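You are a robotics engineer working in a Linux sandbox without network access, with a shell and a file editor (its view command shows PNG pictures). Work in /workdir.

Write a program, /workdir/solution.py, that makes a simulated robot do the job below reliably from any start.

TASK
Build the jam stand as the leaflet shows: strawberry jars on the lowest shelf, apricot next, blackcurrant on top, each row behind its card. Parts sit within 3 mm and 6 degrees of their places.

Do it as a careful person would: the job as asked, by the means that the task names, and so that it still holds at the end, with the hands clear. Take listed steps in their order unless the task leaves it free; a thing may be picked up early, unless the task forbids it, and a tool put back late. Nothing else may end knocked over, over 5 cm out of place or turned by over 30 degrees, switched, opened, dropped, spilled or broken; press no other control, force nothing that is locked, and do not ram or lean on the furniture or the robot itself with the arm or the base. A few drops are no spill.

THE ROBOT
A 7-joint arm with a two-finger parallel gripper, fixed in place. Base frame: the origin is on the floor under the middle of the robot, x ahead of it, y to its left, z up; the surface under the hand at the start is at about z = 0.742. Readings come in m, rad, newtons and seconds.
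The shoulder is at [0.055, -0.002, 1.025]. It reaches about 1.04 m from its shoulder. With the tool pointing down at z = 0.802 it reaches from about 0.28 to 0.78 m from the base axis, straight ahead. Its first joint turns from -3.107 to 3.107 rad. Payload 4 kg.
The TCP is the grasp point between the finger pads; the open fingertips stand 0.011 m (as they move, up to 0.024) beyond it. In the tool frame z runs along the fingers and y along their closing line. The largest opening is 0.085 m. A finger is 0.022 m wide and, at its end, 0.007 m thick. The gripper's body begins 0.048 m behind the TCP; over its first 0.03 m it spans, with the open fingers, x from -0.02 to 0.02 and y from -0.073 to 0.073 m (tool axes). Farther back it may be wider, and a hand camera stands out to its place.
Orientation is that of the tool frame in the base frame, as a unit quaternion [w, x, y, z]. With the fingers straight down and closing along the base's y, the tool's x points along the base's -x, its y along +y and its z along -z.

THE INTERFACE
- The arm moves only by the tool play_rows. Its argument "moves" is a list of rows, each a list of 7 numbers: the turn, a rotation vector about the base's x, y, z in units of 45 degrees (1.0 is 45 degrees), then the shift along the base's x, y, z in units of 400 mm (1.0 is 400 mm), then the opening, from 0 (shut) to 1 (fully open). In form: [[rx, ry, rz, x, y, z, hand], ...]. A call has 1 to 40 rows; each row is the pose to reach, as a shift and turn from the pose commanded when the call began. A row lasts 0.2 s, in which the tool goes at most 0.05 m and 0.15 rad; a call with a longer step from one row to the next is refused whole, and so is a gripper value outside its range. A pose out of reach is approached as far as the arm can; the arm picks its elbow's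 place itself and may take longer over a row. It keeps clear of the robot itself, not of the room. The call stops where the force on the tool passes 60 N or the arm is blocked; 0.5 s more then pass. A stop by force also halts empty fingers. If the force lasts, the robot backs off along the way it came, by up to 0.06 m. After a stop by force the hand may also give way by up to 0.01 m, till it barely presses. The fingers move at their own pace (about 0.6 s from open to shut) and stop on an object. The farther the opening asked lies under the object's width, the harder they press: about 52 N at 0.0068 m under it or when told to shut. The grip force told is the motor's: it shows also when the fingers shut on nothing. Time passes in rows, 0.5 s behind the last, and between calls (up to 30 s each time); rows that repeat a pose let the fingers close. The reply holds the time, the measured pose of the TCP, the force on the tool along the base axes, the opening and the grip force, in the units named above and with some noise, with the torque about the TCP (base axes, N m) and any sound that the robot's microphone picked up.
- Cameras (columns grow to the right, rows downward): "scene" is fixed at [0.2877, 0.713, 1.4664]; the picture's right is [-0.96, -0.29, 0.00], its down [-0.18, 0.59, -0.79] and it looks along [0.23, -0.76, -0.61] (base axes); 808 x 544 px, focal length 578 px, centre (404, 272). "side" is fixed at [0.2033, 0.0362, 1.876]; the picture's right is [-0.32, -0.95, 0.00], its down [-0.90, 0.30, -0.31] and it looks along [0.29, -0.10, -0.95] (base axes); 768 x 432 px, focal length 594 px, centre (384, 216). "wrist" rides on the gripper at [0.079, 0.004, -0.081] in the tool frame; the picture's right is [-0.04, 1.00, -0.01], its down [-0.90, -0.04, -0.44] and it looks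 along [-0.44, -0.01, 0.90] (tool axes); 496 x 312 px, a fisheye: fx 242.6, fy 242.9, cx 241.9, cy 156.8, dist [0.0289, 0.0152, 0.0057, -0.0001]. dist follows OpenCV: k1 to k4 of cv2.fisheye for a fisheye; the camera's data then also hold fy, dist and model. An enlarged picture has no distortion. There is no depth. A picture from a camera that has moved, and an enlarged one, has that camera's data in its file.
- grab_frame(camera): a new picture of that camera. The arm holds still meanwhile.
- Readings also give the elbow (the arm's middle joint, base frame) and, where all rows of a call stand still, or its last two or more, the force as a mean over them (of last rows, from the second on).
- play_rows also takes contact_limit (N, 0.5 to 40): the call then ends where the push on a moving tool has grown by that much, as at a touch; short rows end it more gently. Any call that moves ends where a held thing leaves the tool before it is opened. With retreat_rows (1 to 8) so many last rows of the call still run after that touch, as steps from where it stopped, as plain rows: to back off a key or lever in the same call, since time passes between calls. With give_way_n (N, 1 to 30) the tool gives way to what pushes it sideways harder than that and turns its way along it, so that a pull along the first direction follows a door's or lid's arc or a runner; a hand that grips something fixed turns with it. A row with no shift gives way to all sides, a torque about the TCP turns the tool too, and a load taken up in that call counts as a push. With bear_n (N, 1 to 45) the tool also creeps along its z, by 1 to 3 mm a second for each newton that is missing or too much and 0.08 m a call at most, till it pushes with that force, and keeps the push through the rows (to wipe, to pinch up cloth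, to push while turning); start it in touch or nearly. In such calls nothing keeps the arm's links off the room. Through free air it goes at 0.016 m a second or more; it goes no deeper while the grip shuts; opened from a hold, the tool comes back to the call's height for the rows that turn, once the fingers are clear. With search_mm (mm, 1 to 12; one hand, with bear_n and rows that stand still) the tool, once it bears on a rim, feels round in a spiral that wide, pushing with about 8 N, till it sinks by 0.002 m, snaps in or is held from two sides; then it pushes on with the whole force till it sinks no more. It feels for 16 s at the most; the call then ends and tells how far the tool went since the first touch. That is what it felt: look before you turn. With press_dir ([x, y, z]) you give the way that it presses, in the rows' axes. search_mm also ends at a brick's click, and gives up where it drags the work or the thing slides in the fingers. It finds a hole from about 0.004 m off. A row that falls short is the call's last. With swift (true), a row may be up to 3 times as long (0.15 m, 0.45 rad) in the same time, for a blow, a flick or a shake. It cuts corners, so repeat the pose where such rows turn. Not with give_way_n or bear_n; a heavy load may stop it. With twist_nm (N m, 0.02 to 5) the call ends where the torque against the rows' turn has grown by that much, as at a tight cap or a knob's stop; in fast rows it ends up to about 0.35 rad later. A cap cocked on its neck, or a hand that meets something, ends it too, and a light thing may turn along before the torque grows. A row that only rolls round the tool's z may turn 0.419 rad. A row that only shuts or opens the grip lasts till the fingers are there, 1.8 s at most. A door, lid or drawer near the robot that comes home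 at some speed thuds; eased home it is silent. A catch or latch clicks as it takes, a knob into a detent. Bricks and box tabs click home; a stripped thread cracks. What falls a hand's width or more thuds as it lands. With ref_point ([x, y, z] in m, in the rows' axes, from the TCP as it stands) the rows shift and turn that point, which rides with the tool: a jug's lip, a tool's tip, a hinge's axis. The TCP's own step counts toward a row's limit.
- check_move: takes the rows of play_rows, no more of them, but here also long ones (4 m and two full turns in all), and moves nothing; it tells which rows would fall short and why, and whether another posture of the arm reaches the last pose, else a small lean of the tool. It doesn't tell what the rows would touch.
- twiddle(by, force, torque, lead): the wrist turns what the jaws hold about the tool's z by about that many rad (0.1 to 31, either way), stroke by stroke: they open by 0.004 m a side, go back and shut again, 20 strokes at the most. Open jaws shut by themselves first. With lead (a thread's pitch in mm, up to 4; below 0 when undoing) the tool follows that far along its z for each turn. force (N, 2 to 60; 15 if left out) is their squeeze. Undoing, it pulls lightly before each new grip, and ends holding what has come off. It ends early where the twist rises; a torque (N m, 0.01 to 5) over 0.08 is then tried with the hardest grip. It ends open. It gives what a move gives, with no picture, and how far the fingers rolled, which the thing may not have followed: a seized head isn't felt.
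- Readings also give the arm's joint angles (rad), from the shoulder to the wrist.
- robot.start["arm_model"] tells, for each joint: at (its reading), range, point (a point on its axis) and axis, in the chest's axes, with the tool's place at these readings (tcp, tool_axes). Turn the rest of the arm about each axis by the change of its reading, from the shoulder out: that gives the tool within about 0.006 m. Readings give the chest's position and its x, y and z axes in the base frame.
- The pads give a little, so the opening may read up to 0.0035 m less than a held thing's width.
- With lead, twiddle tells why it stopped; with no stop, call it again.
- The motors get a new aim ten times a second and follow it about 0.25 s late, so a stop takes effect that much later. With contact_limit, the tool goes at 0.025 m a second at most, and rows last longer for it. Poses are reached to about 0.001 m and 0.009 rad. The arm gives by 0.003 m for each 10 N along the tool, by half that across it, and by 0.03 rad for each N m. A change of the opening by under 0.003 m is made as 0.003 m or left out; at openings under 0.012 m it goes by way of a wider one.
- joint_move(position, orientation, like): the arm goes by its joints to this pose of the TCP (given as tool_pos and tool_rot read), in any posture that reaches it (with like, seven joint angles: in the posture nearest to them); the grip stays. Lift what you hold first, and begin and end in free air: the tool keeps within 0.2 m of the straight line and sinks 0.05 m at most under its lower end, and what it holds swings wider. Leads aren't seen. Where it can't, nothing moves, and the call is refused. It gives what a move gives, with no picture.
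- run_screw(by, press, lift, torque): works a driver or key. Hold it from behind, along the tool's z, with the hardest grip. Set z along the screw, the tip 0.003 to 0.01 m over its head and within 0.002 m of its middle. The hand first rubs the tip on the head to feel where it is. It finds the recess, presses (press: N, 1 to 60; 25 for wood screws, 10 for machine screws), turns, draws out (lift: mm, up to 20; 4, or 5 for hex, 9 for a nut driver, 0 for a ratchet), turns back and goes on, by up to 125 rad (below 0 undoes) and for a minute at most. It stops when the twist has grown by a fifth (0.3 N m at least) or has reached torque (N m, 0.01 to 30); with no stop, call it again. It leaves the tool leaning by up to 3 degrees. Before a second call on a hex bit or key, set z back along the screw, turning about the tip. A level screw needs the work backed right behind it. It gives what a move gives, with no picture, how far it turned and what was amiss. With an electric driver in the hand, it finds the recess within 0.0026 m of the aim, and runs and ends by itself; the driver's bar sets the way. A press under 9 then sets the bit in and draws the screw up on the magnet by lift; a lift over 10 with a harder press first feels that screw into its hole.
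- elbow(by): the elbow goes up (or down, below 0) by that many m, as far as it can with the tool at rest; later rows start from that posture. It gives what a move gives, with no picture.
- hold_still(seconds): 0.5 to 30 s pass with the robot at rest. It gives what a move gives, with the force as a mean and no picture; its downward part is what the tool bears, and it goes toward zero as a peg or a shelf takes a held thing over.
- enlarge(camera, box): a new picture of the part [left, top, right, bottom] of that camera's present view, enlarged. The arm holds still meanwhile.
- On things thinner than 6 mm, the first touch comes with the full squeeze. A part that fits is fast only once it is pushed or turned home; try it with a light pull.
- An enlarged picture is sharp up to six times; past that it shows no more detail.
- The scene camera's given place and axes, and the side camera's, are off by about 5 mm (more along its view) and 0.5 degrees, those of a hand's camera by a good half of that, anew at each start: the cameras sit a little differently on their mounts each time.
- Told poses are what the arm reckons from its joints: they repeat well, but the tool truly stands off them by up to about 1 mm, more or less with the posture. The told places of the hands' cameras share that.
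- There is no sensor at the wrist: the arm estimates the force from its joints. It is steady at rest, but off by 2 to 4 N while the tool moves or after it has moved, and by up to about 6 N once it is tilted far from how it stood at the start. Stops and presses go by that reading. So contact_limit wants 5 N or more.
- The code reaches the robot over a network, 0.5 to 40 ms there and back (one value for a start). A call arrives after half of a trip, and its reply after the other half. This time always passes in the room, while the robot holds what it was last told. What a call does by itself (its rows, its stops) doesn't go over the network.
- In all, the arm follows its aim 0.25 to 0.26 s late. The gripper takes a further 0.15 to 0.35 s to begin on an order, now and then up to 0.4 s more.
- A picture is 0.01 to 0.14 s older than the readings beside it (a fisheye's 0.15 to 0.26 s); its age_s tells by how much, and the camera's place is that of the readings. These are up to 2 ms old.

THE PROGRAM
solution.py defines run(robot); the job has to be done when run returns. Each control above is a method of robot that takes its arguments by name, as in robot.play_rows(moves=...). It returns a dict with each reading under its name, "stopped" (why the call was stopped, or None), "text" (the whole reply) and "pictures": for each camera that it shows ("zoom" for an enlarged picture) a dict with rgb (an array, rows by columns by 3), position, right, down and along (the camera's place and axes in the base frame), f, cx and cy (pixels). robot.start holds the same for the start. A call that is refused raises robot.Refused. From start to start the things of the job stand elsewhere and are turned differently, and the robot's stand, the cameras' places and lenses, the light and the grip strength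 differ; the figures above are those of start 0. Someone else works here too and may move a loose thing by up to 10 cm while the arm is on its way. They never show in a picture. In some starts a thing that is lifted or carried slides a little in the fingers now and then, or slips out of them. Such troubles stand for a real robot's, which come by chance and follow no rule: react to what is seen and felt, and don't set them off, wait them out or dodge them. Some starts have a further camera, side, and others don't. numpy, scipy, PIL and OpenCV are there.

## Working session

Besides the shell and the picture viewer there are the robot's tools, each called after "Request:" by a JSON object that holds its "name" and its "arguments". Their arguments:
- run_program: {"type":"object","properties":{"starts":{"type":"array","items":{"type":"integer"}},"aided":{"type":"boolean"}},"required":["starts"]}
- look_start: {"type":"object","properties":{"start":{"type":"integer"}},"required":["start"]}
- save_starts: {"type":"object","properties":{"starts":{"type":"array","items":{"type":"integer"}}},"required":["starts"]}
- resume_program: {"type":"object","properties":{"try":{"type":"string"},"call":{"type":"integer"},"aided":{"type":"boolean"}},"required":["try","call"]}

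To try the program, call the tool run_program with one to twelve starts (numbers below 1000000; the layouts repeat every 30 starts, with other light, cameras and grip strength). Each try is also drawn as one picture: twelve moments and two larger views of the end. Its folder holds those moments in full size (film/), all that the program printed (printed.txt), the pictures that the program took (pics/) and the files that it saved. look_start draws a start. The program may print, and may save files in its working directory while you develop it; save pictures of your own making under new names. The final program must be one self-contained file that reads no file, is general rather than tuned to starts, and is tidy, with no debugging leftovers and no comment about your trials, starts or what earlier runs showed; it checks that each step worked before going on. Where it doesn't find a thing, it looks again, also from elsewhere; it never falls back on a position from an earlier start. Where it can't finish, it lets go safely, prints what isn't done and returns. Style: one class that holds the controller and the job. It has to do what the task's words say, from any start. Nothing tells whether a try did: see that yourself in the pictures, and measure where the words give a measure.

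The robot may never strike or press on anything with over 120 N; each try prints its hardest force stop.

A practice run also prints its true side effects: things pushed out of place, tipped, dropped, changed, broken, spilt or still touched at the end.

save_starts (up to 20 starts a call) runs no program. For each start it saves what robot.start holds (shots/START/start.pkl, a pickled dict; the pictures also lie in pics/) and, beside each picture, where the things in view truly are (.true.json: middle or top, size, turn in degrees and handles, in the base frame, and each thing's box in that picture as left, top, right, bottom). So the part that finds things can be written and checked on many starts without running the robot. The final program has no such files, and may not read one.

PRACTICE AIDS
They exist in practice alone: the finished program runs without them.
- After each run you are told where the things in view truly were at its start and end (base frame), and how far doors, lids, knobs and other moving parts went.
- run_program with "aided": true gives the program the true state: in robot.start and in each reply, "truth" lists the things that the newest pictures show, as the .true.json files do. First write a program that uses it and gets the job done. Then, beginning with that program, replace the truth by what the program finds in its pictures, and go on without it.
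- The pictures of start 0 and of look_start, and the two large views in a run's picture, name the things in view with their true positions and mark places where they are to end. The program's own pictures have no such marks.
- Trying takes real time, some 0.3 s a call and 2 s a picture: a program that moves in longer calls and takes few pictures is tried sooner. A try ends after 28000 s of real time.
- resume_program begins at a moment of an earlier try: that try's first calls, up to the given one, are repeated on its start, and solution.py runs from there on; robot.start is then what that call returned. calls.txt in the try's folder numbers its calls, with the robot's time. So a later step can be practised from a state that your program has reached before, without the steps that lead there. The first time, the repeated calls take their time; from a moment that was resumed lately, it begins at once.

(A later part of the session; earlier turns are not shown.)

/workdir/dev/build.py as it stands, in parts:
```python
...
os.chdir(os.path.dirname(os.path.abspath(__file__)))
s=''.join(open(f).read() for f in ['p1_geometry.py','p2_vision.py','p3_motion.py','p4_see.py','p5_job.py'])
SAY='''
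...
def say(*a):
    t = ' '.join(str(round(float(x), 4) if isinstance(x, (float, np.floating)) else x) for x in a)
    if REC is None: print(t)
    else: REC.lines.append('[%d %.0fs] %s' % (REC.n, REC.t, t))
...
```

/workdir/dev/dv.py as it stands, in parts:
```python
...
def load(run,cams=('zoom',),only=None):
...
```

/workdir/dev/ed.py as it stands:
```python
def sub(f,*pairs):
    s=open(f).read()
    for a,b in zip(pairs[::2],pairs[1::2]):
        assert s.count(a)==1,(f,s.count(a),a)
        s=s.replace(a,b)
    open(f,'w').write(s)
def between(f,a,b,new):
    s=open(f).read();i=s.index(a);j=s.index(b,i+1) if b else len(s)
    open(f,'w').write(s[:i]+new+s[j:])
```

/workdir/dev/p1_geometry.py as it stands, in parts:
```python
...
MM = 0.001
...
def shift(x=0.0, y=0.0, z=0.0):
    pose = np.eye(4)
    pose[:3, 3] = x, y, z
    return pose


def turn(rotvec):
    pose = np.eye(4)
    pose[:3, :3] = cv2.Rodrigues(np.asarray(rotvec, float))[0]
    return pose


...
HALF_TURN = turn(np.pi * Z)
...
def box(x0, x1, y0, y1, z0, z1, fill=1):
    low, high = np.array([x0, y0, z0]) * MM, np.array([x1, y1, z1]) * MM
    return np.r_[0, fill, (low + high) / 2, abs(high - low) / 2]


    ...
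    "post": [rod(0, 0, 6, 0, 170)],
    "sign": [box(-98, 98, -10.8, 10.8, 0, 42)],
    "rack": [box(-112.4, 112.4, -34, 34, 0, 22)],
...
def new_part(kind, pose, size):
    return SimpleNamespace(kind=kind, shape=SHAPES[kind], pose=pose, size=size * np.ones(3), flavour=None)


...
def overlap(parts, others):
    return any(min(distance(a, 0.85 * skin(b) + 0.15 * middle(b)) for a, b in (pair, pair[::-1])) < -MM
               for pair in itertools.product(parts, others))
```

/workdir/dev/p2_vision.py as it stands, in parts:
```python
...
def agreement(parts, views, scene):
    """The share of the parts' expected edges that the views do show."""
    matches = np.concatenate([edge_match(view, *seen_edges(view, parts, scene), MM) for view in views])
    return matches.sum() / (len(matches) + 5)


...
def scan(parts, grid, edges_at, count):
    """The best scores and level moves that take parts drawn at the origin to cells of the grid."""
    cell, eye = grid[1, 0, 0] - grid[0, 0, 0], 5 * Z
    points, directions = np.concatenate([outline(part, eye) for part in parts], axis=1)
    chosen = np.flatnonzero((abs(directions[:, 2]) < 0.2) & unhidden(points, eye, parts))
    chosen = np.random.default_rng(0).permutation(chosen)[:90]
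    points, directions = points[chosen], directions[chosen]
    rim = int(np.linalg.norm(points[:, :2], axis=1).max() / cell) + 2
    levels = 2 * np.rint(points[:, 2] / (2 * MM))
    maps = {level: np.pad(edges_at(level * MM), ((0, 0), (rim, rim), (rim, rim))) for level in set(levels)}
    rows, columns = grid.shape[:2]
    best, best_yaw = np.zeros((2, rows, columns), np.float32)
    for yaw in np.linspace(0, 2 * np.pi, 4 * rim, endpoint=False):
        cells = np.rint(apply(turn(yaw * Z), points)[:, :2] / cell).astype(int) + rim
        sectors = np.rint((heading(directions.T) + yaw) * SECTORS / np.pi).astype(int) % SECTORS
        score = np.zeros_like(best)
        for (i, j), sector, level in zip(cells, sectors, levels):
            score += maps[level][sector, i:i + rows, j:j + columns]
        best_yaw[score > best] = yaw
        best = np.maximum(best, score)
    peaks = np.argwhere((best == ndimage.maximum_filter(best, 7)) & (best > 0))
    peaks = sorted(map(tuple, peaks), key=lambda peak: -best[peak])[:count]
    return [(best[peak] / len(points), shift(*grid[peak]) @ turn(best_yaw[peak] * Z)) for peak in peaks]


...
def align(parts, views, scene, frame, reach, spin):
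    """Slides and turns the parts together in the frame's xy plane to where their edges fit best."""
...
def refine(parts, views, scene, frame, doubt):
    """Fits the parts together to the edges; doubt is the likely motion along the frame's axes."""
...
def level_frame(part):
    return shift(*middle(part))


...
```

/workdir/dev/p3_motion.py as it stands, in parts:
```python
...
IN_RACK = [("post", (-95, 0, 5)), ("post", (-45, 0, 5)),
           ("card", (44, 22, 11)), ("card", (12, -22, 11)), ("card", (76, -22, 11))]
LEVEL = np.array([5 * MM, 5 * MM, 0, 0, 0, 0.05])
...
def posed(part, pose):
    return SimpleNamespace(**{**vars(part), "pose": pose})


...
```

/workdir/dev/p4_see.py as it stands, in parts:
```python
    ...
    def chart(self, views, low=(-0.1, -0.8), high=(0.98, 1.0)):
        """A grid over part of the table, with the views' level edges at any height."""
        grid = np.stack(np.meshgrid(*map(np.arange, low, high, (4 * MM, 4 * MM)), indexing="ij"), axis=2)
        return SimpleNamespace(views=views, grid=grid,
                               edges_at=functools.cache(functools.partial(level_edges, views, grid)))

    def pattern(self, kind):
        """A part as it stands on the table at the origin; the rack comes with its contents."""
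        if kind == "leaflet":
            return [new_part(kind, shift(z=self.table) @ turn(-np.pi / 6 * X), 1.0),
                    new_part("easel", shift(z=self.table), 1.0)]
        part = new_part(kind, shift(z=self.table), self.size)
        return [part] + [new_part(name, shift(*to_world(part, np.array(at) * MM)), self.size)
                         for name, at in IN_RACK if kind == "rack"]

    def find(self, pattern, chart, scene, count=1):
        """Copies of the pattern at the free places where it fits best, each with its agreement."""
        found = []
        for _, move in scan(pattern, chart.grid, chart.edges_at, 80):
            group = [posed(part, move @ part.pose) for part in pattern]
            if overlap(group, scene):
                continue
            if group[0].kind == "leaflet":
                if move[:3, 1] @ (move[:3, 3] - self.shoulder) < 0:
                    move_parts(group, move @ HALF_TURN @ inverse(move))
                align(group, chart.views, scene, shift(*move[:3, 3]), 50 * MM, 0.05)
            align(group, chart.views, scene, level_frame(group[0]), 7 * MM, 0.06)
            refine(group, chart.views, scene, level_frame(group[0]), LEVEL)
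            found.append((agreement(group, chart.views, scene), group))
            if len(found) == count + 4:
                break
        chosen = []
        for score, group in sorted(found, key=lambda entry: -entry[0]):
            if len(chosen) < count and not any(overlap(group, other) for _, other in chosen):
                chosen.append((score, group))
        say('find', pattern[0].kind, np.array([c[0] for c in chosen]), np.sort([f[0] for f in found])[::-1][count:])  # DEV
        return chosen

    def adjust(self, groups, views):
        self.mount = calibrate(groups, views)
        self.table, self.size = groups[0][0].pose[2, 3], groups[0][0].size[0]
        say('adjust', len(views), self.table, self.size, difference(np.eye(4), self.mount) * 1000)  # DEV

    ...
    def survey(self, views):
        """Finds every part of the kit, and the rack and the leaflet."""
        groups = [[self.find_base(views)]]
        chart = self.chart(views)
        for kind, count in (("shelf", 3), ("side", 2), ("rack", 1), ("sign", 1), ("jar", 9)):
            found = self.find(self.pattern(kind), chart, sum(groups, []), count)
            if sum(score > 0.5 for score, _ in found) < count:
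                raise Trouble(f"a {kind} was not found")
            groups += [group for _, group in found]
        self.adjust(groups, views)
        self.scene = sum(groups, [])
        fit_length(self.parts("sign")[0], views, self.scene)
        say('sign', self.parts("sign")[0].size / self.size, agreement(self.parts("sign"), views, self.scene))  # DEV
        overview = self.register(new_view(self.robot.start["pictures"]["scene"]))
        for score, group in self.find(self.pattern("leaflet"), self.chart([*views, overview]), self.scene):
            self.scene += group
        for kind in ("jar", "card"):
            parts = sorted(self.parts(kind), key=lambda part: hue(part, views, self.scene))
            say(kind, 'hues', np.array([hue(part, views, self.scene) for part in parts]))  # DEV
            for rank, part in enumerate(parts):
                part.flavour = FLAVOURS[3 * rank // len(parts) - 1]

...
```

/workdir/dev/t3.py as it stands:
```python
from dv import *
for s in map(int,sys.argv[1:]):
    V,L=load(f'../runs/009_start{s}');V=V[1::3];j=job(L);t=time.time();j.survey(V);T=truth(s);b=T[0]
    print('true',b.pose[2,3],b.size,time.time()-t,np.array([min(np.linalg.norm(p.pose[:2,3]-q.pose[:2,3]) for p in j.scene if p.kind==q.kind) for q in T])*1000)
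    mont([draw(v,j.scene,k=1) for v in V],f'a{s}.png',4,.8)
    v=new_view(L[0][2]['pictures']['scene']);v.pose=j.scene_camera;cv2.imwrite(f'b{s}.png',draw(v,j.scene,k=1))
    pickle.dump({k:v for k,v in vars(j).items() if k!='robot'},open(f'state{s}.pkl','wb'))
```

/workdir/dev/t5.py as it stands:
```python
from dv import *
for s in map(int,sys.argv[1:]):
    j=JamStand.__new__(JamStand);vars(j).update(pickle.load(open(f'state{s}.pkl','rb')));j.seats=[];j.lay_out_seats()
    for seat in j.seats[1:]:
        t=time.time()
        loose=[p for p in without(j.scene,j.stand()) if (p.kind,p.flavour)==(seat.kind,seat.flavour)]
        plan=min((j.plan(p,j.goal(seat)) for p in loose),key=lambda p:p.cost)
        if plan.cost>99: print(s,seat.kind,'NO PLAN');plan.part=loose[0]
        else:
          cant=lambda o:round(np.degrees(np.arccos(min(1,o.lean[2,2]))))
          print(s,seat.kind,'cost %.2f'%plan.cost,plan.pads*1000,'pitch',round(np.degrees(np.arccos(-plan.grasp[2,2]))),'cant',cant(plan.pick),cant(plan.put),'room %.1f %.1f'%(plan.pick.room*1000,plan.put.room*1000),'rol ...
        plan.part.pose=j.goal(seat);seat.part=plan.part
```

```bash
cd /workdir/dev; export OMP_NUM_THREADS=1 OPENBLAS_NUM_THREADS=1; python3 - <<'E'
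from ed import *
sub('p1_geometry.py','box(-98, 98, -10.8, 10.8, 0, 42)','box(-95, 95, -10.8, 10.8, 0, 42)')
sub('p2_vision.py','ndimage.maximum_filter(best, 7)','ndimage.maximum_filter(best, max(7, rim // 3))')
between('p4_see.py','    def pattern(','    def adjust(','''    def patterns(self, kind):
        """Ways for a part to stand on the table at the origin; the rack comes with its contents."""
        top = shift(z=self.table)
        if kind == "leaflet":
            return [[new_part("easel", top, size), new_part(kind, top @ shift(z=6 * MM) @ turn(-np.pi / 6 * X), size)]
                    for size in (0.92, 0.96, 1.0, 1.04, 1.08)]
        return [[new_part(kind, top, self.size)]
                + [new_part(name, top @ shift(*np.array(at) * MM * self.size), self.size)
                   for name, at in IN_RACK if kind == "rack"]]

    def find(self, patterns, chart, scene, count=1):
        """Copies of the patterns at the free places where they fit best, each with its agreement."""
        guesses = [(score, move, pattern) for pattern in patterns
                   for score, move in scan(pattern, chart.grid, chart.edges_at, 80)]
        found = []
        for _, move, pattern in sorted(guesses, key=lambda guess: -guess[0]):
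            easel = pattern[0].kind == "easel"
            if easel and move[:3, 1] @ (move[:3, 3] - self.shoulder) < 0:
                move = move @ HALF_TURN
            group = [posed(part, move @ part.pose) for part in pattern]
            if overlap(group, scene):
                continue
            for reach in (50 * MM, 7 * MM) if easel else (7 * MM,):
                align(group, chart.views, scene, level_frame(group[0]), reach, 0.06)
            refine(group, chart.views, scene, level_frame(group[0]), LEVEL)
            found.append((agreement(group, chart.views, scene), group))
            if len(found) == count + 2 + 2 * len(patterns):
                break
        chosen = []
        for score, group in sorted(found, key=lambda entry: -entry[0]):
            if len(chosen) < count and score > 0.5 and not overlap(group, sum(chosen, [])):
                chosen.append(group)
        say('find', pattern[0].kind, len(chosen), np.sort([f[0] for f in found])[::-1])  # DEV
        return chosen

''')
sub('p4_see.py','''self.find(self.pattern(kind), chart, sum(groups, []), count)
            if sum(score > 0.5 for score, _ in found) < count:''','''self.find(self.patterns(kind), chart, sum(groups, []), count)
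            if len(found) < count:''','groups += [group for _, group in found]','groups += found',
'''        for score, group in self.find(self.pattern("leaflet"), self.chart([*views, overview]), self.scene):
            self.scene += group
''','''        self.scene += sum(self.find(self.patterns("leaflet"), self.chart([*views, overview]), self.scene), [])
''',', each with its agreement.','.')
E
python3 build.py hooks.py; python3 t3.py 3 19 > o1.txt 2>&1 & python3 t3.py 6 >o2.txt 2>&1; wait; cat o1.txt o2.txt | grep -v "base view\|scatter\|find [jr]\|hues\|true\|adjust"; python3 t5.py 3
```

```text
find shelf 3 [0.891 0.884 0.863 0.469 0.393 0.362 0.184]
find side 2 [0.86  0.755 0.459 0.297 0.281 0.267]
find sign 1 [0.893 0.334 0.331 0.313 0.279]
sign [1. 1. 1.] 0.8955
scene camera 0.7172 [-6.217  0.404  1.251 -5.065 -1.69  -5.825]
find easel 1 [0.74  0.73  0.729 0.662 0.62  0.478 0.231 0.205 0.17  0.167 0.164 0.156 0.149]
find shelf 3 [0.789 0.783 0.756 0.459 0.43  0.427 0.414]
find side 2 [0.72  0.698 0.415 0.332 0.277 0.208]
find sign 1 [0.776 0.355 0.292 0.252 0.237]
sign [0.999 1.    1.   ] 0.861
scene camera 0.7767 [-1.236 -0.462 -5.958 -5.609  4.17   1.512]
find easel 1 [0.712 0.707 0.654 0.638 0.413 0.256 0.249 0.245 0.237 0.231 0.23  0.217 0.16 ]
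find shelf 3 [0.885 0.885 0.856 0.511 0.469 0.447 0.434]
find side 2 [0.818 0.782 0.419 0.39  0.244 0.218]
find sign 1 [0.845 0.306 0.279 0.273 0.268]
sign [1. 1. 1.] 0.8493
scene camera 0.7641 [ 7.157  1.047 -0.505 -0.719 -3.16  -5.123]
find easel 1 [0.69  0.679 0.678 0.674 0.574 0.428 0.323 0.293 0.271 0.263 0.238 0.227 0.223]
3 side cost 1.62 [ 0.    44.906 76.151] pitch 0 cant 0 0 room 13.3 40.0 roll -1.2 -0.1 t 0.5
3 side cost 0.52 [ 0.    20.314 50.491] pitch 0 cant 0 0 room 25.4 27.9 roll -1.2 0.4 t 0.0
3 shelf cost 0.18 [ 0.     0.    15.208] pitch 0 cant 0 0 room 30.0 25.6 roll -1.8 -1.4 t 0.2
3 shelf cost 0.57 [ 0.     0.    15.208] pitch 0 cant 0 0 room 8.3 19.1 roll -2.0 -1.4 t 0.1
3 shelf cost 0.92 [ 0.     0.    15.208] pitch 10 cant 0 0 room 40.0 17.4 roll 1.0 1.7 t 0.1
3 jar cost 0.48 [ 0.     0.    32.314] pitch 0 cant 0 0 room 34.5 10.8 roll 0.1 0.2 t 1.1
3 jar cost 0.82 [ 0.     0.    32.314] pitch 0 cant 0 0 room 40.0 7.3 roll 0.0 0.0 t 2.0
3 jar cost 0.86 [ 0.     0.    32.314] pitch 0 cant 0 0 room 23.3 7.3 roll 0.4 0.4 t 1.1
3 jar cost 0.48 [ 0.     0.    32.314] pitch 0 cant 0 0 room 40.0 10.8 roll 0.1 0.2 t 1.0
3 jar cost 0.82 [ 0.     0.    32.314] pitch 0 cant 0 0 room 40.0 7.3 roll -0.0 0.0 t 2.0
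3 jar cost 0.94 [ 0.     0.    32.314] pitch 0 cant 0 0 room 20.2 7.3 roll -1.4 0.3 t 1.1
3 jar cost 0.25 [ 0.     0.    32.314] pitch 0 cant 0 0 room 40.0 10.8 roll -2.4 -2.2 t 1.3
3 jar cost 0.33 [ 0.     0.    32.314] pitch 0 cant 0 0 room 17.2 10.8 roll -1.7 -1.5 t 1.0
3 jar cost 0.37 [ 0.     0.    32.314] pitch 0 cant 0 0 room 21.8 10.8 roll -1.2 -1.0 t 0.4
3 card cost 9.83 [-33.145   0.     30.176] pitch 20 cant 0 0 room 3.3 1.5 roll -0.9 -1.3 t 2.1
3 card cost 6.88 [31.006  0.    30.176] pitch 10 cant 0 0 room 1.9 4.3 roll -0.9 -1.5 t 2.8
3 card cost 6.50 [-31.006   0.     30.176] pitch 0 cant 2 0 room 5.9 4.6 roll -0.9 -1.3 t 1.8
3 post cost 0.67 [  0.      0.    140.302] pitch 0 cant 0 0 room 20.6 12.3 roll -0.5 0.3 t 1.6
3 post cost 0.81 [  0.      0.    140.302] pitch 10 cant 0 0 room 40.0 12.2 roll -0.2 0.0 t 1.1
3 sign cost 1.87 [ 0.     0.    31.245] pitch 20 cant 0 0 room 5.6 37.5 roll -1.6 -1.4 t 0.3
```

Request:
{"name": "run_program", "arguments": {"starts": [0,1,2,4], "aided": true}}

```text
start 0: the program ran to its end; ended at 284 s after 197 calls; force stops 1, the hardest at 68 N; side effects: none; picture: runs/010_start0/film.png
truly, at the start (base frame, m): jam stand base middle [0.506, -0.114, 0.758], turned -107.0 degrees; stepped side middle [0.288, -0.111, 0.792], turned 171.0 degrees; sign post middle [0.587, -0.352, 0.834], turned -29.0 degrees; stepped side middle [0.351, -0.082, 0.792], turned 168.0 degrees; sign post middle [0.571, -0.4, 0.834], turned -97.0 degrees; jar shelf middle [0.377, 0.185, 0.749], turned -94.0 degrees; flavour card middle [0.564, -0.493, 0.767], turned -108.0 degrees; strawberry jam jar middle [0.344, -0.449, 0.762], turned -80.0 degrees; strawberry jam jar middle [0.48, -0.408, 0.762], turned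 -101.0 degrees; strawberry jam jar middle [0.411, -0.305, 0.762], turned 79.0 degrees; jar shelf middle [0.452, 0.178, 0.749], turned -94.0 degrees; flavour card middle [0.532, -0.448, 0.767], turned -108.0 degrees; apricot jam jar middle [0.354, -0.28, 0.762], turned -76.0 degrees; apricot jam jar middle [0.398, -0.434, 0.762], turned -108.0 degrees; apricot jam jar middle [0.397, -0.516, 0.762], turned -83.0 degrees; jar shelf middle [0.547, 0.156, 0.749], turned -96.0 degrees
truly, at the end (base frame, m): jam stand base middle [0.506, -0.114, 0.758], turned -107.0 degrees; stepped side middle [0.467, -0.211, 0.8], turned -107.0 degrees; sign post middle [0.587, -0.352, 0.834], turned -29.0 degrees; stepped side middle [0.53, -0.012, 0.8], turned -107.0 degrees; sign post middle [0.571, -0.4, 0.834], turned -97.0 degrees; jar shelf middle [0.557, -0.13, 0.845], turned -107.0 degrees; flavour card middle [0.564, -0.493, 0.767], turned -108.0 degrees; strawberry jam jar middle [0.344, -0.449, 0.762], turned -80.0 degrees; strawberry jam jar middle [0.445, -0.095, 0.806], turned -77.0 degrees; strawberry jam jar middle [0.378, -0.311, 0.762], turned 81.0 degrees; jar shelf middle [0.499, -0.112, 0.816], turned -107.0 degrees; flavour card middle [0.532, -0.448, 0.767], turned -108.0 degrees; apricot jam jar middle [0.352, -0.279, 0.762], turned -79.0 degrees; apricot jam jar middle [0.398, -0.434, 0.762], turned -108.0 degrees; apricot jam jar middle [0.397, -0.516, 0.762], turned -83.0 degrees; jar shelf middle [0.44, -0.094, 0.788], turned -107.0 degrees
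^^^^^^^^^^^
  File "solution.py", line 990, in put
    self.travel(self.above(self.goal(seat) @ plan.put.lean @ inverse(self.held), seat.depth + 20 * MM))
    ~~~~~~~~~~~^^^^^^^^^^^^^^^^^^^^^^^^^^^^^^^^^^^^^^^^^^^^^^^^^^^^^^^^^^^^^^^^^^^^^^^^^^^^^^^^^^^^^^^^
  File "solution.py", line 727, in travel
    self.check_load()
    ~~~~~~~~~~~~~~~^^
  File "solution.py", line 732, in check_load
    raise Trouble(f"the {self.load.kind} is not in the hand")
<run_path>.Trouble: the jar is not in the hand

real 431 cpu 83

start 1: the program ran to its end; ended at 587 s after 460 calls; force stops 1, the hardest at 60 N; side effects: none; picture: runs/010_start1/film.png
truly, at the start (base frame, m): jam stand base middle [0.563, 0.038, 0.765], turned -85.0 degrees; stepped side middle [0.315, -0.014, 0.8], turned 176.0 degrees; sign post middle [0.572, -0.155, 0.843], turned -31.0 degrees; stepped side middle [0.398, -0.028, 0.8], turned -162.0 degrees; sign post middle [0.594, -0.203, 0.843], turned -70.0 degrees; jar shelf middle [0.337, 0.278, 0.756], turned -92.0 degrees; flavour card middle [0.655, -0.277, 0.775], turned 115.0 degrees; strawberry jam jar middle [0.414, -0.193, 0.769], turned -104.0 degrees; strawberry jam jar middle [0.486, -0.144, 0.769], turned -63.0 degrees; strawberry jam jar middle [0.404, -0.254, 0.769], turned -109.0 degrees; jar shelf middle [0.433, 0.311, 0.756], turned -92.0 degrees; flavour card middle [0.599, -0.267, 0.775], turned 115.0 degrees; apricot jam jar middle [0.414, -0.334, 0.769], turned -75.0 degrees; apricot jam jar middle [0.322, -0.174, 0.769], turned -115.0 degrees; apricot jam jar middle [0.498, -0.209, 0.769], turned -164.0 degrees; jar shelf middle [0.518, 0.312, 0.756], turned -89.0 degrees
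truly, at the end (base frame, m): jam stand base middle [0.563, 0.038, 0.765], turned -85.0 degrees; stepped side middle [0.565, -0.071, 0.809], turned -85.0 degrees; sign post middle [0.572, -0.155, 0.843], turned -31.0 degrees; stepped side middle [0.544, 0.144, 0.809], turned -85.0 degrees; sign post middle [0.594, -0.203, 0.843], turned -70.0 degrees; jar shelf middle [0.428, 0.025, 0.767], turned -85.0 degrees; flavour card middle [0.469, 0.031, 0.782], turned 96.0 degrees; strawberry jam jar middle [0.507, 0.034, 0.788], turned -149.0 degrees; strawberry jam jar middle [0.504, -0.032, 0.788], turned -101.0 degrees; strawberry jam jar middle [0.494, 0.097, 0.788], turned -51.0 degrees; jar shelf middle [0.555, 0.037, 0.825], turned -85.0 degrees; flavour card middle [0.532, 0.03, 0.842], turned 95.0 degrees; apricot jam jar middle [0.561, 0.038, 0.844], turned -27.0 degrees; apricot jam jar middle [0.568, -0.027, 0.844], turned -73.0 degrees; apricot jam jar middle [0.555, 0.103, 0.844], turned -130.0 degrees; jar shelf middle [0.618, 0.042, 0.855], turned -84.0 degrees
t):
  File "solution.py", line 1069, in run
    try: _run(REC)
         ~~~~^^^^^
  File "solution.py", line 1035, in run
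    JamStand(robot).build()
    ~~~~~~~~~~~~~~~~~~~~~^^
  File "solution.py", line 1030, in build
    self.take(plan)
    ~~~~~~~~~^^^^^^
  File "solution.py", line 982, in take
    self.check_load()
    ~~~~~~~~~~~~~~~^^
  File "solution.py", line 732, in check_load
    raise Trouble(f"the {self.load.kind} is not in the hand")
<run_path>.Trouble: the card is not in the hand

real 821 cpu 107

start 2: the program ran to its end; ended at 323 s after 221 calls; force stops 0; side effects: none; picture: runs/010_start2/film.png
truly, at the start (base frame, m): jam stand base middle [0.502, -0.14, 0.754], turned 159.0 degrees; stepped side middle [0.245, -0.113, 0.789], turned 170.0 degrees; sign post middle [0.531, -0.343, 0.832], turned -14.0 degrees; stepped side middle [0.317, -0.102, 0.789], turned 161.0 degrees; sign post middle [0.535, -0.396, 0.832], turned -39.0 degrees; jar shelf middle [0.351, 0.242, 0.745], turned -98.0 degrees; flavour card middle [0.522, -0.524, 0.764], turned 95.0 degrees; strawberry jam jar middle [0.376, -0.505, 0.758], turned -91.0 degrees; strawberry jam jar middle [0.308, -0.435, 0.758], turned -82.0 degrees; strawberry jam jar middle [0.354, -0.359, 0.758], turned -158.0 degrees; jar shelf middle [0.418, 0.16, 0.745], turned -99.0 degrees; flavour card middle [0.516, -0.457, 0.764], turned 95.0 degrees; apricot jam jar middle [0.225, -0.393, 0.758], turned -64.0 degrees; apricot jam jar middle [0.25, -0.259, 0.758], turned -111.0 degrees; apricot jam jar middle [0.314, -0.285, 0.758], turned -83.0 degrees; jar shelf middle [0.539, 0.136, 0.745], turned -116.0 degrees
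truly, at the end (base frame, m): jam stand base middle [0.501, -0.143, 0.754], turned 159.0 degrees; stepped side middle [0.402, -0.097, 0.798], turned 159.0 degrees; sign post middle [0.531, -0.343, 0.832], turned -14.0 degrees; stepped side middle [0.605, -0.174, 0.798], turned 159.0 degrees; sign post middle [0.535, -0.396, 0.832], turned -39.0 degrees; jar shelf middle [0.504, -0.136, 0.814], turned 159.0 degrees; flavour card middle [0.522, -0.524, 0.764], turned 95.0 degrees; strawberry jam jar middle [0.525, -0.082, 0.804], turned -41.0 degrees; strawberry jam jar middle [0.464, -0.059, 0.804], turned -38.0 degrees; strawberry jam jar middle [0.586, -0.105, 0.804], turned -117.0 degrees; jar shelf middle [0.481, -0.194, 0.844], turned 159.0 degrees; flavour card middle [0.516, -0.457, 0.764], turned 95.0 degrees; apricot jam jar middle [0.209, -0.492, 0.758], turned -64.0 degrees; apricot jam jar middle [0.25, -0.259, 0.758], turned -111.0 degrees; apricot jam jar middle [0.314, -0.285, 0.758], turned -83.0 degrees; jar shelf middle [0.527, -0.077, 0.785], turned 159.0 degrees
st):
  File "solution.py", line 1069, in run
    try: _run(REC)
         ~~~~^^^^^
  File "solution.py", line 1035, in run
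    JamStand(robot).build()
    ~~~~~~~~~~~~~~~~~~~~~^^
  File "solution.py", line 1030, in build
    self.take(plan)
    ~~~~~~~~~^^^^^^
  File "solution.py", line 982, in take
    self.check_load()
    ~~~~~~~~~~~~~~~^^
  File "solution.py", line 732, in check_load
    raise Trouble(f"the {self.load.kind} is not in the hand")
<run_path>.Trouble: the jar is not in the hand

real 463 cpu 84

start 4: the program ran to its end; ended at 131 s after 78 calls; force stops 0; side effects: the hand isn't clear of js shelf0; picture: runs/010_start4/film.png
truly, at the start (base frame, m): jam stand base middle [0.52, 0.514, 0.752], turned -104.0 degrees; stepped side middle [0.311, 0.328, 0.788], turned -141.0 degrees; sign post middle [0.617, 0.344, 0.831], turned 137.0 degrees; stepped side middle [0.293, 0.237, 0.788], turned -135.0 degrees; sign post middle [0.662, 0.315, 0.831], turned -156.0 degrees; jar shelf middle [0.021, 0.421, 0.742], turned -40.0 degrees; flavour card middle [0.701, 0.262, 0.762], turned 147.0 degrees; strawberry jam jar middle [0.46, 0.156, 0.756], turned -24.0 degrees; strawberry jam jar middle [0.585, 0.001, 0.756], turned -16.0 degrees; strawberry jam jar middle [0.613, 0.228, 0.756], turned -34.0 degrees; jar shelf middle [0.096, 0.488, 0.742], turned -41.0 degrees; flavour card middle [0.756, 0.283, 0.762], turned 147.0 degrees; apricot jam jar middle [0.408, 0.116, 0.756], turned -47.0 degrees; apricot jam jar middle [0.481, 0.086, 0.756], turned -56.0 degrees; apricot jam jar middle [0.639, 0.066, 0.756], turned -33.0 degrees; jar shelf middle [0.251, 0.501, 0.742], turned 144.0 degrees
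truly, at the end (base frame, m): jam stand base middle [0.52, 0.514, 0.752], turned -104.0 degrees; stepped side middle [0.538, 0.623, 0.796], turned -104.0 degrees; sign post middle [0.617, 0.344, 0.831], turned 137.0 degrees; stepped side middle [0.484, 0.409, 0.796], turned -104.0 degrees; sign post middle [0.662, 0.315, 0.831], turned -156.0 degrees; jar shelf middle [0.022, 0.42, 0.742], turned -40.0 degrees; flavour card middle [0.701, 0.262, 0.762], turned 147.0 degrees; strawberry jam jar middle [0.46, 0.156, 0.756], turned -24.0 degrees; strawberry jam jar middle [0.585, 0.001, 0.756], turned -16.0 degrees; strawberry jam jar middle [0.613, 0.228, 0.756], turned -34.0 degrees; jar shelf middle [0.096, 0.488, 0.742], turned -41.0 degrees; flavour card middle [0.756, 0.283, 0.762], turned 147.0 degrees; apricot jam jar middle [0.408, 0.116, 0.756], turned -47.0 degrees; apricot jam jar middle [0.481, 0.086, 0.756], turned -56.0 degrees; apricot jam jar middle [0.639, 0.066, 0.756], turned -33.0 degrees; jar shelf middle [0.251, 0.501, 0.742], turned 144.0 degrees
):
  File "solution.py", line 1069, in run
    try: _run(REC)
         ~~~~^^^^^
  File "solution.py", line 1035, in run
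    JamStand(robot).build()
    ~~~~~~~~~~~~~~~~~~~~~^^
  File "solution.py", line 1030, in build
    self.take(plan)
    ~~~~~~~~~^^^^^^
  File "solution.py", line 986, in take
    self.check_load()
    ~~~~~~~~~~~~~~~^^
  File "solution.py", line 732, in check_load
    raise Trouble(f"the {self.load.kind} is not in the hand")
<run_path>.Trouble: the shelf is not in the hand

real 246 cpu 58
```

```bash
cd /workdir/dev; wc -l p?_*.py; grep -v "base view\|scatter\|find " ../runs/010_start0/trace.txt | cut -c1-190
```

```text
  257 p1_geometry.py
  253 p2_vision.py
  222 p3_motion.py
  159 p4_see.py
  144 p5_job.py
 1035 total
[25 30s] adjust 7 0.7417 1.0152 [ 0.71  0.47  2.37 -0.3   3.62  0.89]
[25 30s] adjust 8 0.7425 1.0142 [ 0.54  0.71  1.91 -0.17  4.05  1.25]
[25 30s] sign [1. 1. 1.] 0.8261
[25 30s] scene camera 0.7989 [-1.94 -0.32  8.22  1.57 -5.   -0.55]
[25 30s] jar hues [-1.43 -1.43 -1.4   0.    0.    0.01  0.51  0.64  0.66]
[25 30s] card hues [-1.35  0.11  0.63]
[25 30s] side None cost 0.85 [ 0.   19.27 48.51] pitch 0 room 15.1 26.5
[28 65s]   locate side 1 0.81 [ 0.38 -0.41 -1.28]
[30 67s]   trim [-0.    0.12  0.33  0.18  0.14 -0.45]
[34 73s]   closed 15.3 14.9 [-0.49 -0.13  0.43  3.27  0.62 -5.06]
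[34 73s]   gauge 0.87 [-0.26  0.02  0.4  -1.17 -1.09 -2.71]
[38 78s]   gauge 0.88 [-0.23  0.09  0.46 -1.78 -0.41 -3.04]
[38 78s]   locate base 1 0.91 [0.25 0.03 1.01]
[40 80s]   trim [-0.07 -0.1   0.09  0.01  0.11  0.4 ]
[41 83s]   stop stopped in row 7: the force on the tool changed by as much as was asked; the commanded pose now lies on the row's line, as far along as the tool got [ 0.14  0.08  5.33 -0.1  
[41 83s]   poke (0, 0) left 0.3 err [-0.11  0.17  0.31  0.99  0.2   1.2 ] [1.3 0.1 1.1]
[46 88s]   locate base 1 0.88 [-0.15 -0.55 -1.16]
[46 88s]   locate side 1 0.7 [-0.32  0.21 -0.13]
[46 88s] side None cost 0.7 [ 0.   19.27 48.51] pitch 10 room 40.0 24.7
[49 92s]   locate side 1 0.85 [ 0.25 -0.57  2.01]
[51 95s]   trim [-0.55 -0.38 -0.08  0.39 -0.01 -0.24]
[55 100s]   closed 15.3 14.9 [-0.13  0.1  -0.21  3.78 -0.57 -3.95]
[55 100s]   gauge 0.89 [-0.62 -0.1   0.66  1.07  2.38 -1.49]
[59 107s]   gauge 0.82 [-0.86 -0.03 -0.1  -0.1   0.48 -1.5 ]
[59 107s]   locate base 2 0.92 [ 0.43  0.61 -0.58]
[61 109s]   trim [-0.09  0.3  -0.26  0.26  0.2   0.03]
[62 111s]   stop stopped in row 7: the force on the tool changed by as much as was asked; the commanded pose now lies on the row's line, as far along as the tool got [-0.17 -0.22  5.97 -1.54
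[62 111s]   poke (0, 0) left 1.0 err [ 0.41 -0.2   1.01 -1.77 -2.17  0.69] [1.8 1.5 1.8]
[67 116s]   locate base 2 0.88 [-0.59 -0.87  1.06]
[67 116s]   locate side 1 0.73 [-0.41  0.78  2.46]
[67 116s] shelf None cost 0.25 [ 0.    0.   15.04] pitch 0 room 12.3 24.3
[70 127s]   locate shelf 1 0.89 [ 0.07  0.32 -0.08]
[72 129s]   trim [-0.19 -0.44 -0.29 -0.   -0.   -0.09]
[76 134s]   closed 59.1 59.0 [-0.02 -0.04  0.05  1.69  1.67 -0.51]
[76 134s]   gauge 0.88 [ 0.05 -0.23  0.09  0.1  -3.78 -0.34]
[80 139s]   gauge 0.9 [ 0.1  -0.23  0.07  1.38 -4.13 -0.7 ]
[80 139s]   locate base 3 0.88 [-0.08  1.28 -0.47]
[81 140s]   stop None [  0.5   -1.36  11.29  -7.77 -23.38   0.76]
[82 141s]   trim [ 1.11 -1.37 11.25  2.82  0.05  0.08]
[83 142s]   stop None [  0.49  -0.85  10.42  -9.87 -28.96   0.05]
[84 143s]   trim [ 0.79 -1.48 10.44  3.19  0.32  0.08]
[85 144s]   stop stopped in row 1: the force on the tool passed its limit at 68 N (the readings are from after the stop); the commanded pose is now the measured one [  0.57  -1.44   8.03  -7
[86 146s]   stop stopped in row 7: the force on the tool changed by as much as was asked; the commanded pose now lies on the row's line, as far along as the tool got [ 2.2   0.1  11.57  1.15
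[86 146s]   poke (0, 0) left 15.3 err [ 0.36  3.7  15.26 20.66 -2.46  0.75] [-1.3  0.2  2.5]
[89 149s]   stop stopped in row 7: the force on the tool changed by as much as was asked; the commanded pose now lies on the row's line, as far along as the tool got [-0.7   0.15  8.77 -2.38
[89 149s]   poke (1, 0) left 12.5 err [ 2.29  0.84 12.46 17.12 -7.3  -0.87] [-0.4 -0.3 -0.4]
[92 153s]   stop stopped in row 6: the force on the tool changed by as much as was asked; the commanded pose now lies on the row's line, as far along as the tool got [-0.1   0.15 10.67  1.88
[92 153s]   poke (-1, 0) left 14.4 err [-0.04  1.58 14.36 24.64 -0.42  3.55] [-0.4  0.8  2.4]
[95 156s]   stop stopped in row 6: the force on the tool changed by as much as was asked; the commanded pose now lies on the row's line, as far along as the tool got [ 0.45 -0.2  11.17  2.37
[95 156s]   poke (0, 1) left 14.9 err [ 1.14  3.14 14.86 21.85 -0.84 -3.65] [-1.6  1.5  1.1]
[98 159s]   poke (0, -1) left 4.3 err [ 0.74 -0.07  4.26 10.67 -2.56 -0.87] [-1.5  0.7  3.5]
[101 163s]   stop stopped in row 6: the force on the tool changed by as much as was asked; the commanded pose now lies on the row's line, as far along as the tool got [-0.06  0.35 11.07  3.6
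[101 163s]   poke (1, 1) left 14.8 err [ 1.79  2.31 14.76 13.45 -2.13 -2.05] [-0.6  0.7  2.3]
[104 166s]   stop stopped in row 7: the force on the tool changed by as much as was asked; the commanded pose now lies on the row's line, as far along as the tool got [-0.05 -0.16 10.97 -0.4
[104 166s]   poke (-1, 1) left 14.7 err [ 0.31  2.66 14.66 22.27 -3.64  0.75] [-1.5  0.4  1.5]
[107 169s]   stop stopped in row 7: the force on the tool changed by as much as was asked; the commanded pose now lies on the row's line, as far along as the tool got [ 0.15  0.16  8.57 -0.4
[107 169s]   poke (1, -1) left 12.3 err [ 1.95  0.76 12.26 22.27 -3.64 -2.04] [-0.9  0.1  0.7]
[110 173s]   poke (-1, -1) left 5.0 err [ 1.01 -0.22  4.96 15.5  -6.1  -9.25] [ 0.6 -0.8  1.2]
[115 177s]   locate base 3 0.86 [ 0.13 -0.89  1.07]
[115 177s]   locate shelf 1 0.88 [ 0.54 -0.24  2.15]
[115 177s] shelf None cost 5.23 [ 0.    0.   15.04] pitch 0 room 0.5 18.2
[118 187s]   locate shelf 1 0.89 [-0.01  0.35  0.18]
[120 190s]   trim [ 0.68  0.45  0.5  -0.46  0.83 -0.92]
[122 191s]   trim [-0.24  0.33  0.6  -0.82 -0.13  0.38]
[127 196s]   closed 59.1 59.0 [-0.73  0.75  0.28  2.46 -1.92  3.77]
[127 196s]   gauge 0.89 [ 0.58 -0.24 -0.02 -0.61 -4.88  4.12]
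[131 202s]   gauge 0.86 [ 0.66 -0.23 -0.07  0.53 -5.12  4.02]
[131 202s]   locate base 4 0.93 [0.35 0.2  0.62]
[133 204s]   trim [-0.08  0.24  0.68 -0.79  0.85 -0.97]
[135 205s]   trim [ 0.23  0.24 -0.82  0.12  0.38 -0.01]
[137 208s]   stop stopped in row 8: the force on the tool changed by as much as was asked; the commanded pose now lies on the row's line, as far along as the tool got [-0.29 -0.34  5.06 -6.4
[137 208s]   poke (0, 0) left 0.1 err [ 0.43 -0.17  0.06  0.65 -0.54 -0.07] [-0.3  0.5  1.9]
[142 213s]   locate base 4 0.86 [-0.23 -0.25  0.24]
[142 213s]   locate shelf 1 0.83 [ 1.07 -0.24 -1.  ]
[142 213s] shelf None cost 0.64 [ 0.    0.   15.04] pitch 0 room 40.0 18.2
[145 217s]   locate shelf 1 0.88 [-0.1   0.57  0.52]
[147 220s]   trim [ 0.29  0.52  0.01  0.16 -0.17  0.23]
[151 224s]   closed 59.1 59.0 [ 0.47  0.73  0.37  1.37 -0.69  0.57]
[151 224s]   gauge 0.89 [ 0.11 -0.26 -0.13 -0.62 -5.56  1.32]
[155 230s]   gauge 0.89 [ 0.12 -0.26 -0.13  0.08 -4.42  0.73]
[155 230s]   locate base 5 0.91 [0.5  0.09 0.35]
[157 232s]   trim [ 0.17  0.28 -0.16  0.45 -0.29 -0.02]
[158 234s]   stop stopped in row 8: the force on the tool changed by as much as was asked; the commanded pose now lies on the row's line, as far along as the tool got [-0.32 -0.28  5.02  1.2
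[158 234s]   poke (0, 0) left 0.0 err [ 0.31 -0.13  0.02  3.9   2.49 -0.16] [0.1 1.2 1.8]
[163 239s]   locate base 5 0.88 [-0.21 -0.14 -1.08]
[163 239s]   locate shelf 1 0.83 [ 0.98 -0.62 -0.38]
[163 239s] jar strawberry cost 0.37 [ 0.    0.   31.27] pitch 0 room 27.7 10.1
[166 245s]   locate jar 1 0.83 [   0.47    0.26 -126.65]
[168 248s]   trim [ 0.49  0.18  0.24  0.13 -0.3  -0.23]
[172 252s]   closed 39.9 40.4 [ 0.2   0.18  0.45  2.98 -4.44 -2.01]
[172 252s]   gauge 0.88 [ -2.5   -0.13   1.81   1.22 -29.17   0.07]
[176 258s]   gauge 0.85 [-2.07 -0.29  1.94  0.77  5.57  0.15]
[176 258s]   locate base 6 0.9 [0.34 0.12 0.36]
[178 261s]   trim [-0.74  0.1   0.1  -0.25  0.03  0.11]
[180 262s]   trim [ 0.62  0.42  0.26 -0.25  0.03  0.11]
[181 264s]   stop stopped in row 7: the force on the tool changed by as much as was asked; the commanded pose now lies on the row's line, as far along as the tool got [ 0.09 -0.11  5.98  2.2
[181 264s]   poke (0, 0) left 1.0 err [ 0.89 -0.01  1.01 -2.24 -0.25  0.9 ] [ 0.8  1.1 -0.2]
[186 269s]   locate base 6 0.88 [-0.08  0.06  0.17]
[186 269s]   locate jar 1 0.75 [ -1.09   0.24 -73.36]
[186 269s] jar strawberry cost 0.73 [ 0.    0.   31.27] pitch 0 room 20.5 6.4
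[189 274s]   locate jar 1 0.87 [  0.11   0.64 -33.33]
[191 276s]   trim [ 0.15  0.05  0.04  0.42 -0.18  0.38]
[195 281s]   closed 39.9 40.4 [-0.16 -0.01 -0.35  5.52 -1.6   3.12]
[195 281s]   gauge 0.75 [-1.28 -0.26  2.62  3.77 10.    0.09]
[197 284s]   stop stopped in row 4: the held thing left the tool; the commanded pose is now the measured one [ -40.89 -244.58   58.3    -3.77   -2.   -468.86]
```

```bash
cd /workdir/dev; cat > tr.py <<'E'
import sys,pickle,numpy as np
np.set_printoptions(precision=1,suppress=True,linewidth=200)
L=pickle.load(open(f'../runs/{sys.argv[1]}/log.pkl','rb'));a,b=int(sys.argv[2]),int(sys.argv[3])
for i in range(a,min(b+1,len(L))):
    n,kw,r=L[i]
    if 'tool_pos' in r:
        tp=np.array(r['tool_pos'])
        print(i,n,len(kw.get('moves',[])),{k:v for k,v in kw.items() if k not in('moves','seconds')},'t',r['time'],tp*1000,'F',np.array(r['contact_force']),'M',r['moment'],'w %.1f'%(r['grip_width']*1000),r['grasp_force'],r['stopped'] or '',*[l for l in r['text'].split('\n') if 'sound' in l or 'heard' in l])
    elif r.get('truth'):
        T=r['truth'];T=T['things'] if isinstance(T,dict) and 'things' in T else T
        T=sorted(T,key=lambda t:np.linalg.norm(t['centre'][:2]-tp[:2]))
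        print(i,n,len(T),[(t['name'],t['centre'],t['yaw'],t['tilt']) for t in T[:int(sys.argv[4]) if sys.argv[4:] else 1]])
E
python3 tr.py 010_start0 183 200; echo; python3 tr.py 010_start2 210 222; echo; python3 tr.py 010_start4 70 80
```

```text
183 play_rows 3 {} t 266.5 [445.5 -95.2 860.9] F [0.4 1.  1.4] M [-0.19, 0.23, 0.11] w 52.5 0.0 
184 play_rows 4 {} t 267.8 [446.5 -95.5 948.1] F [-0.6  0.7  1. ] M [-0.11, -0.27, -0.05] w 85.2 0.0 
185 hold_still 0 {} t 268.9 [446.6 -95.4 947.8] F [-0.5  0.6  1.3] M [-0.09, -0.31, -0.04] w 85.2 0.1 
186 enlarge 16 [('strawberry jam jar', [0.445, -0.095, 0.806], -77.0, 0)]
187 play_rows 8 {} t 273.1 [ 410.3 -304.7  883.8] F [-0.6  1.7  1.4] M [-0.31, -0.02, 0.05] w 85.2 0.0 
188 hold_still 0 {} t 274.1 [ 410.4 -304.5  884.1] F [-0.5  1.7  1.6] M [-0.32, -0.01, 0.05] w 85.2 0.1 
189 enlarge 16 [('strawberry jam jar', [0.411, -0.305, 0.762], 79.0, 0)]
190 play_rows 3 {} t 275.4 [ 410.5 -303.9  814.3] F [1.5 1.8 0.5] M [-0.2, 0.13, 0.16] w 56.4 0.1 
191 hold_still 0 {} t 276.4 [ 410.5 -304.   814.9] F [1.6 1.7 0.5] M [-0.12, 0.17, 0.11] w 56.4 0.2 
192 play_rows 2 {'contact_limit': 10} t 278.2 [ 410.4 -304.   784. ] F [0.  1.8 0.6] M [-0.09, 0.17, 0.06] w 56.4 0.0 
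193 play_rows 1 {} t 279.8 [ 410.4 -304.3  784.1] F [-0.7  1.2  1. ] M [-0.11, 0.15, 0.07] w 39.9 51.0 
194 hold_still 0 {} t 280.9 [ 410.5 -304.3  784.1] F [-0.1  1.4  0.9] M [-0.11, 0.15, 0.07] w 39.9 50.5 
195 enlarge 16 [('strawberry jam jar', [0.411, -0.305, 0.762], 79.0, 0)]
196 play_rows 3 {} t 282.2 [ 410.5 -303.8  814.2] F [ 0.   1.5 -1. ] M [-0.21, -0.07, -0.02] w 39.9 50.6 
197 play_rows 12 {} t 283.8 [ 423.5 -279.9  914.9] F [-0.4 -0.2  1.1] M [0.17, 0.07, -0.09] w 32.7 0.8 stopped in row 4: the held thing left the tool; the commanded pose is now the measured one


70 play_rows 3 {} t 122.9 [ 20.2 421.1 781.9] F [0.8 0.4 0.4] M [-0.03, 0.15, 0.08] w 78.4 0.0 
71 hold_still 0 {} t 124.0 [ 20.4 421.  782.2] F [0.6 0.1 0.3] M [0.01, 0.14, 0.07] w 78.4 0.1 
72 play_rows 1 {} t 124.7 [ 20.4 421.2 782.4] F [1.1 0.1 0.4] M [0.0, 0.18, 0.02] w 78.4 0.0 
73 hold_still 0 {} t 125.7 [ 20.3 421.1 782.2] F [1.2 0.1 0.4] M [0.0, 0.19, 0.03] w 78.4 0.1 
74 play_rows 2 {'contact_limit': 10} t 127.2 [ 20.5 420.8 756.3] F [-0.7  0.3  0.7] M [0.0, -0.23, 0.09] w 78.4 0.1 
75 play_rows 1 {} t 128.8 [ 20.3 421.1 757. ] F [-0.3 -0.6  0.8] M [-0.04, -0.32, 0.14] w 62.9 73.7 
76 hold_still 0 {} t 129.8 [ 20.2 421.3 757.1] F [ 0.8 -1.4  1.1] M [0.28, 0.16, 0.18] w 62.9 73.5 
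77 enlarge 16 [('jar shelf', [0.021, 0.421, 0.742], -40.0, 0)]
78 play_rows 3 {} t 131.3 [ 20.5 421.4 787. ] F [ 0.7 -0.2 -0.7] M [0.01, 0.1, 0.04] w 51.9 0.1 stopped in row 3: the held thing left the tool; the commanded pose is now the measured oneTraceback (most recent call last):
  File "/workdir/dev/tr.py", line 11, in <module>
    T=sorted(T,key=lambda t:np.linalg.norm(t['centre'][:2]-tp[:2]))
  File "/workdir/dev/tr.py", line 11, in <lambda>
    T=sorted(T,key=lambda t:np.linalg.norm(t['centre'][:2]-tp[:2]))
                                                           ^^
NameError: name 'tp' is not defined. Did you mean: 't'?
```

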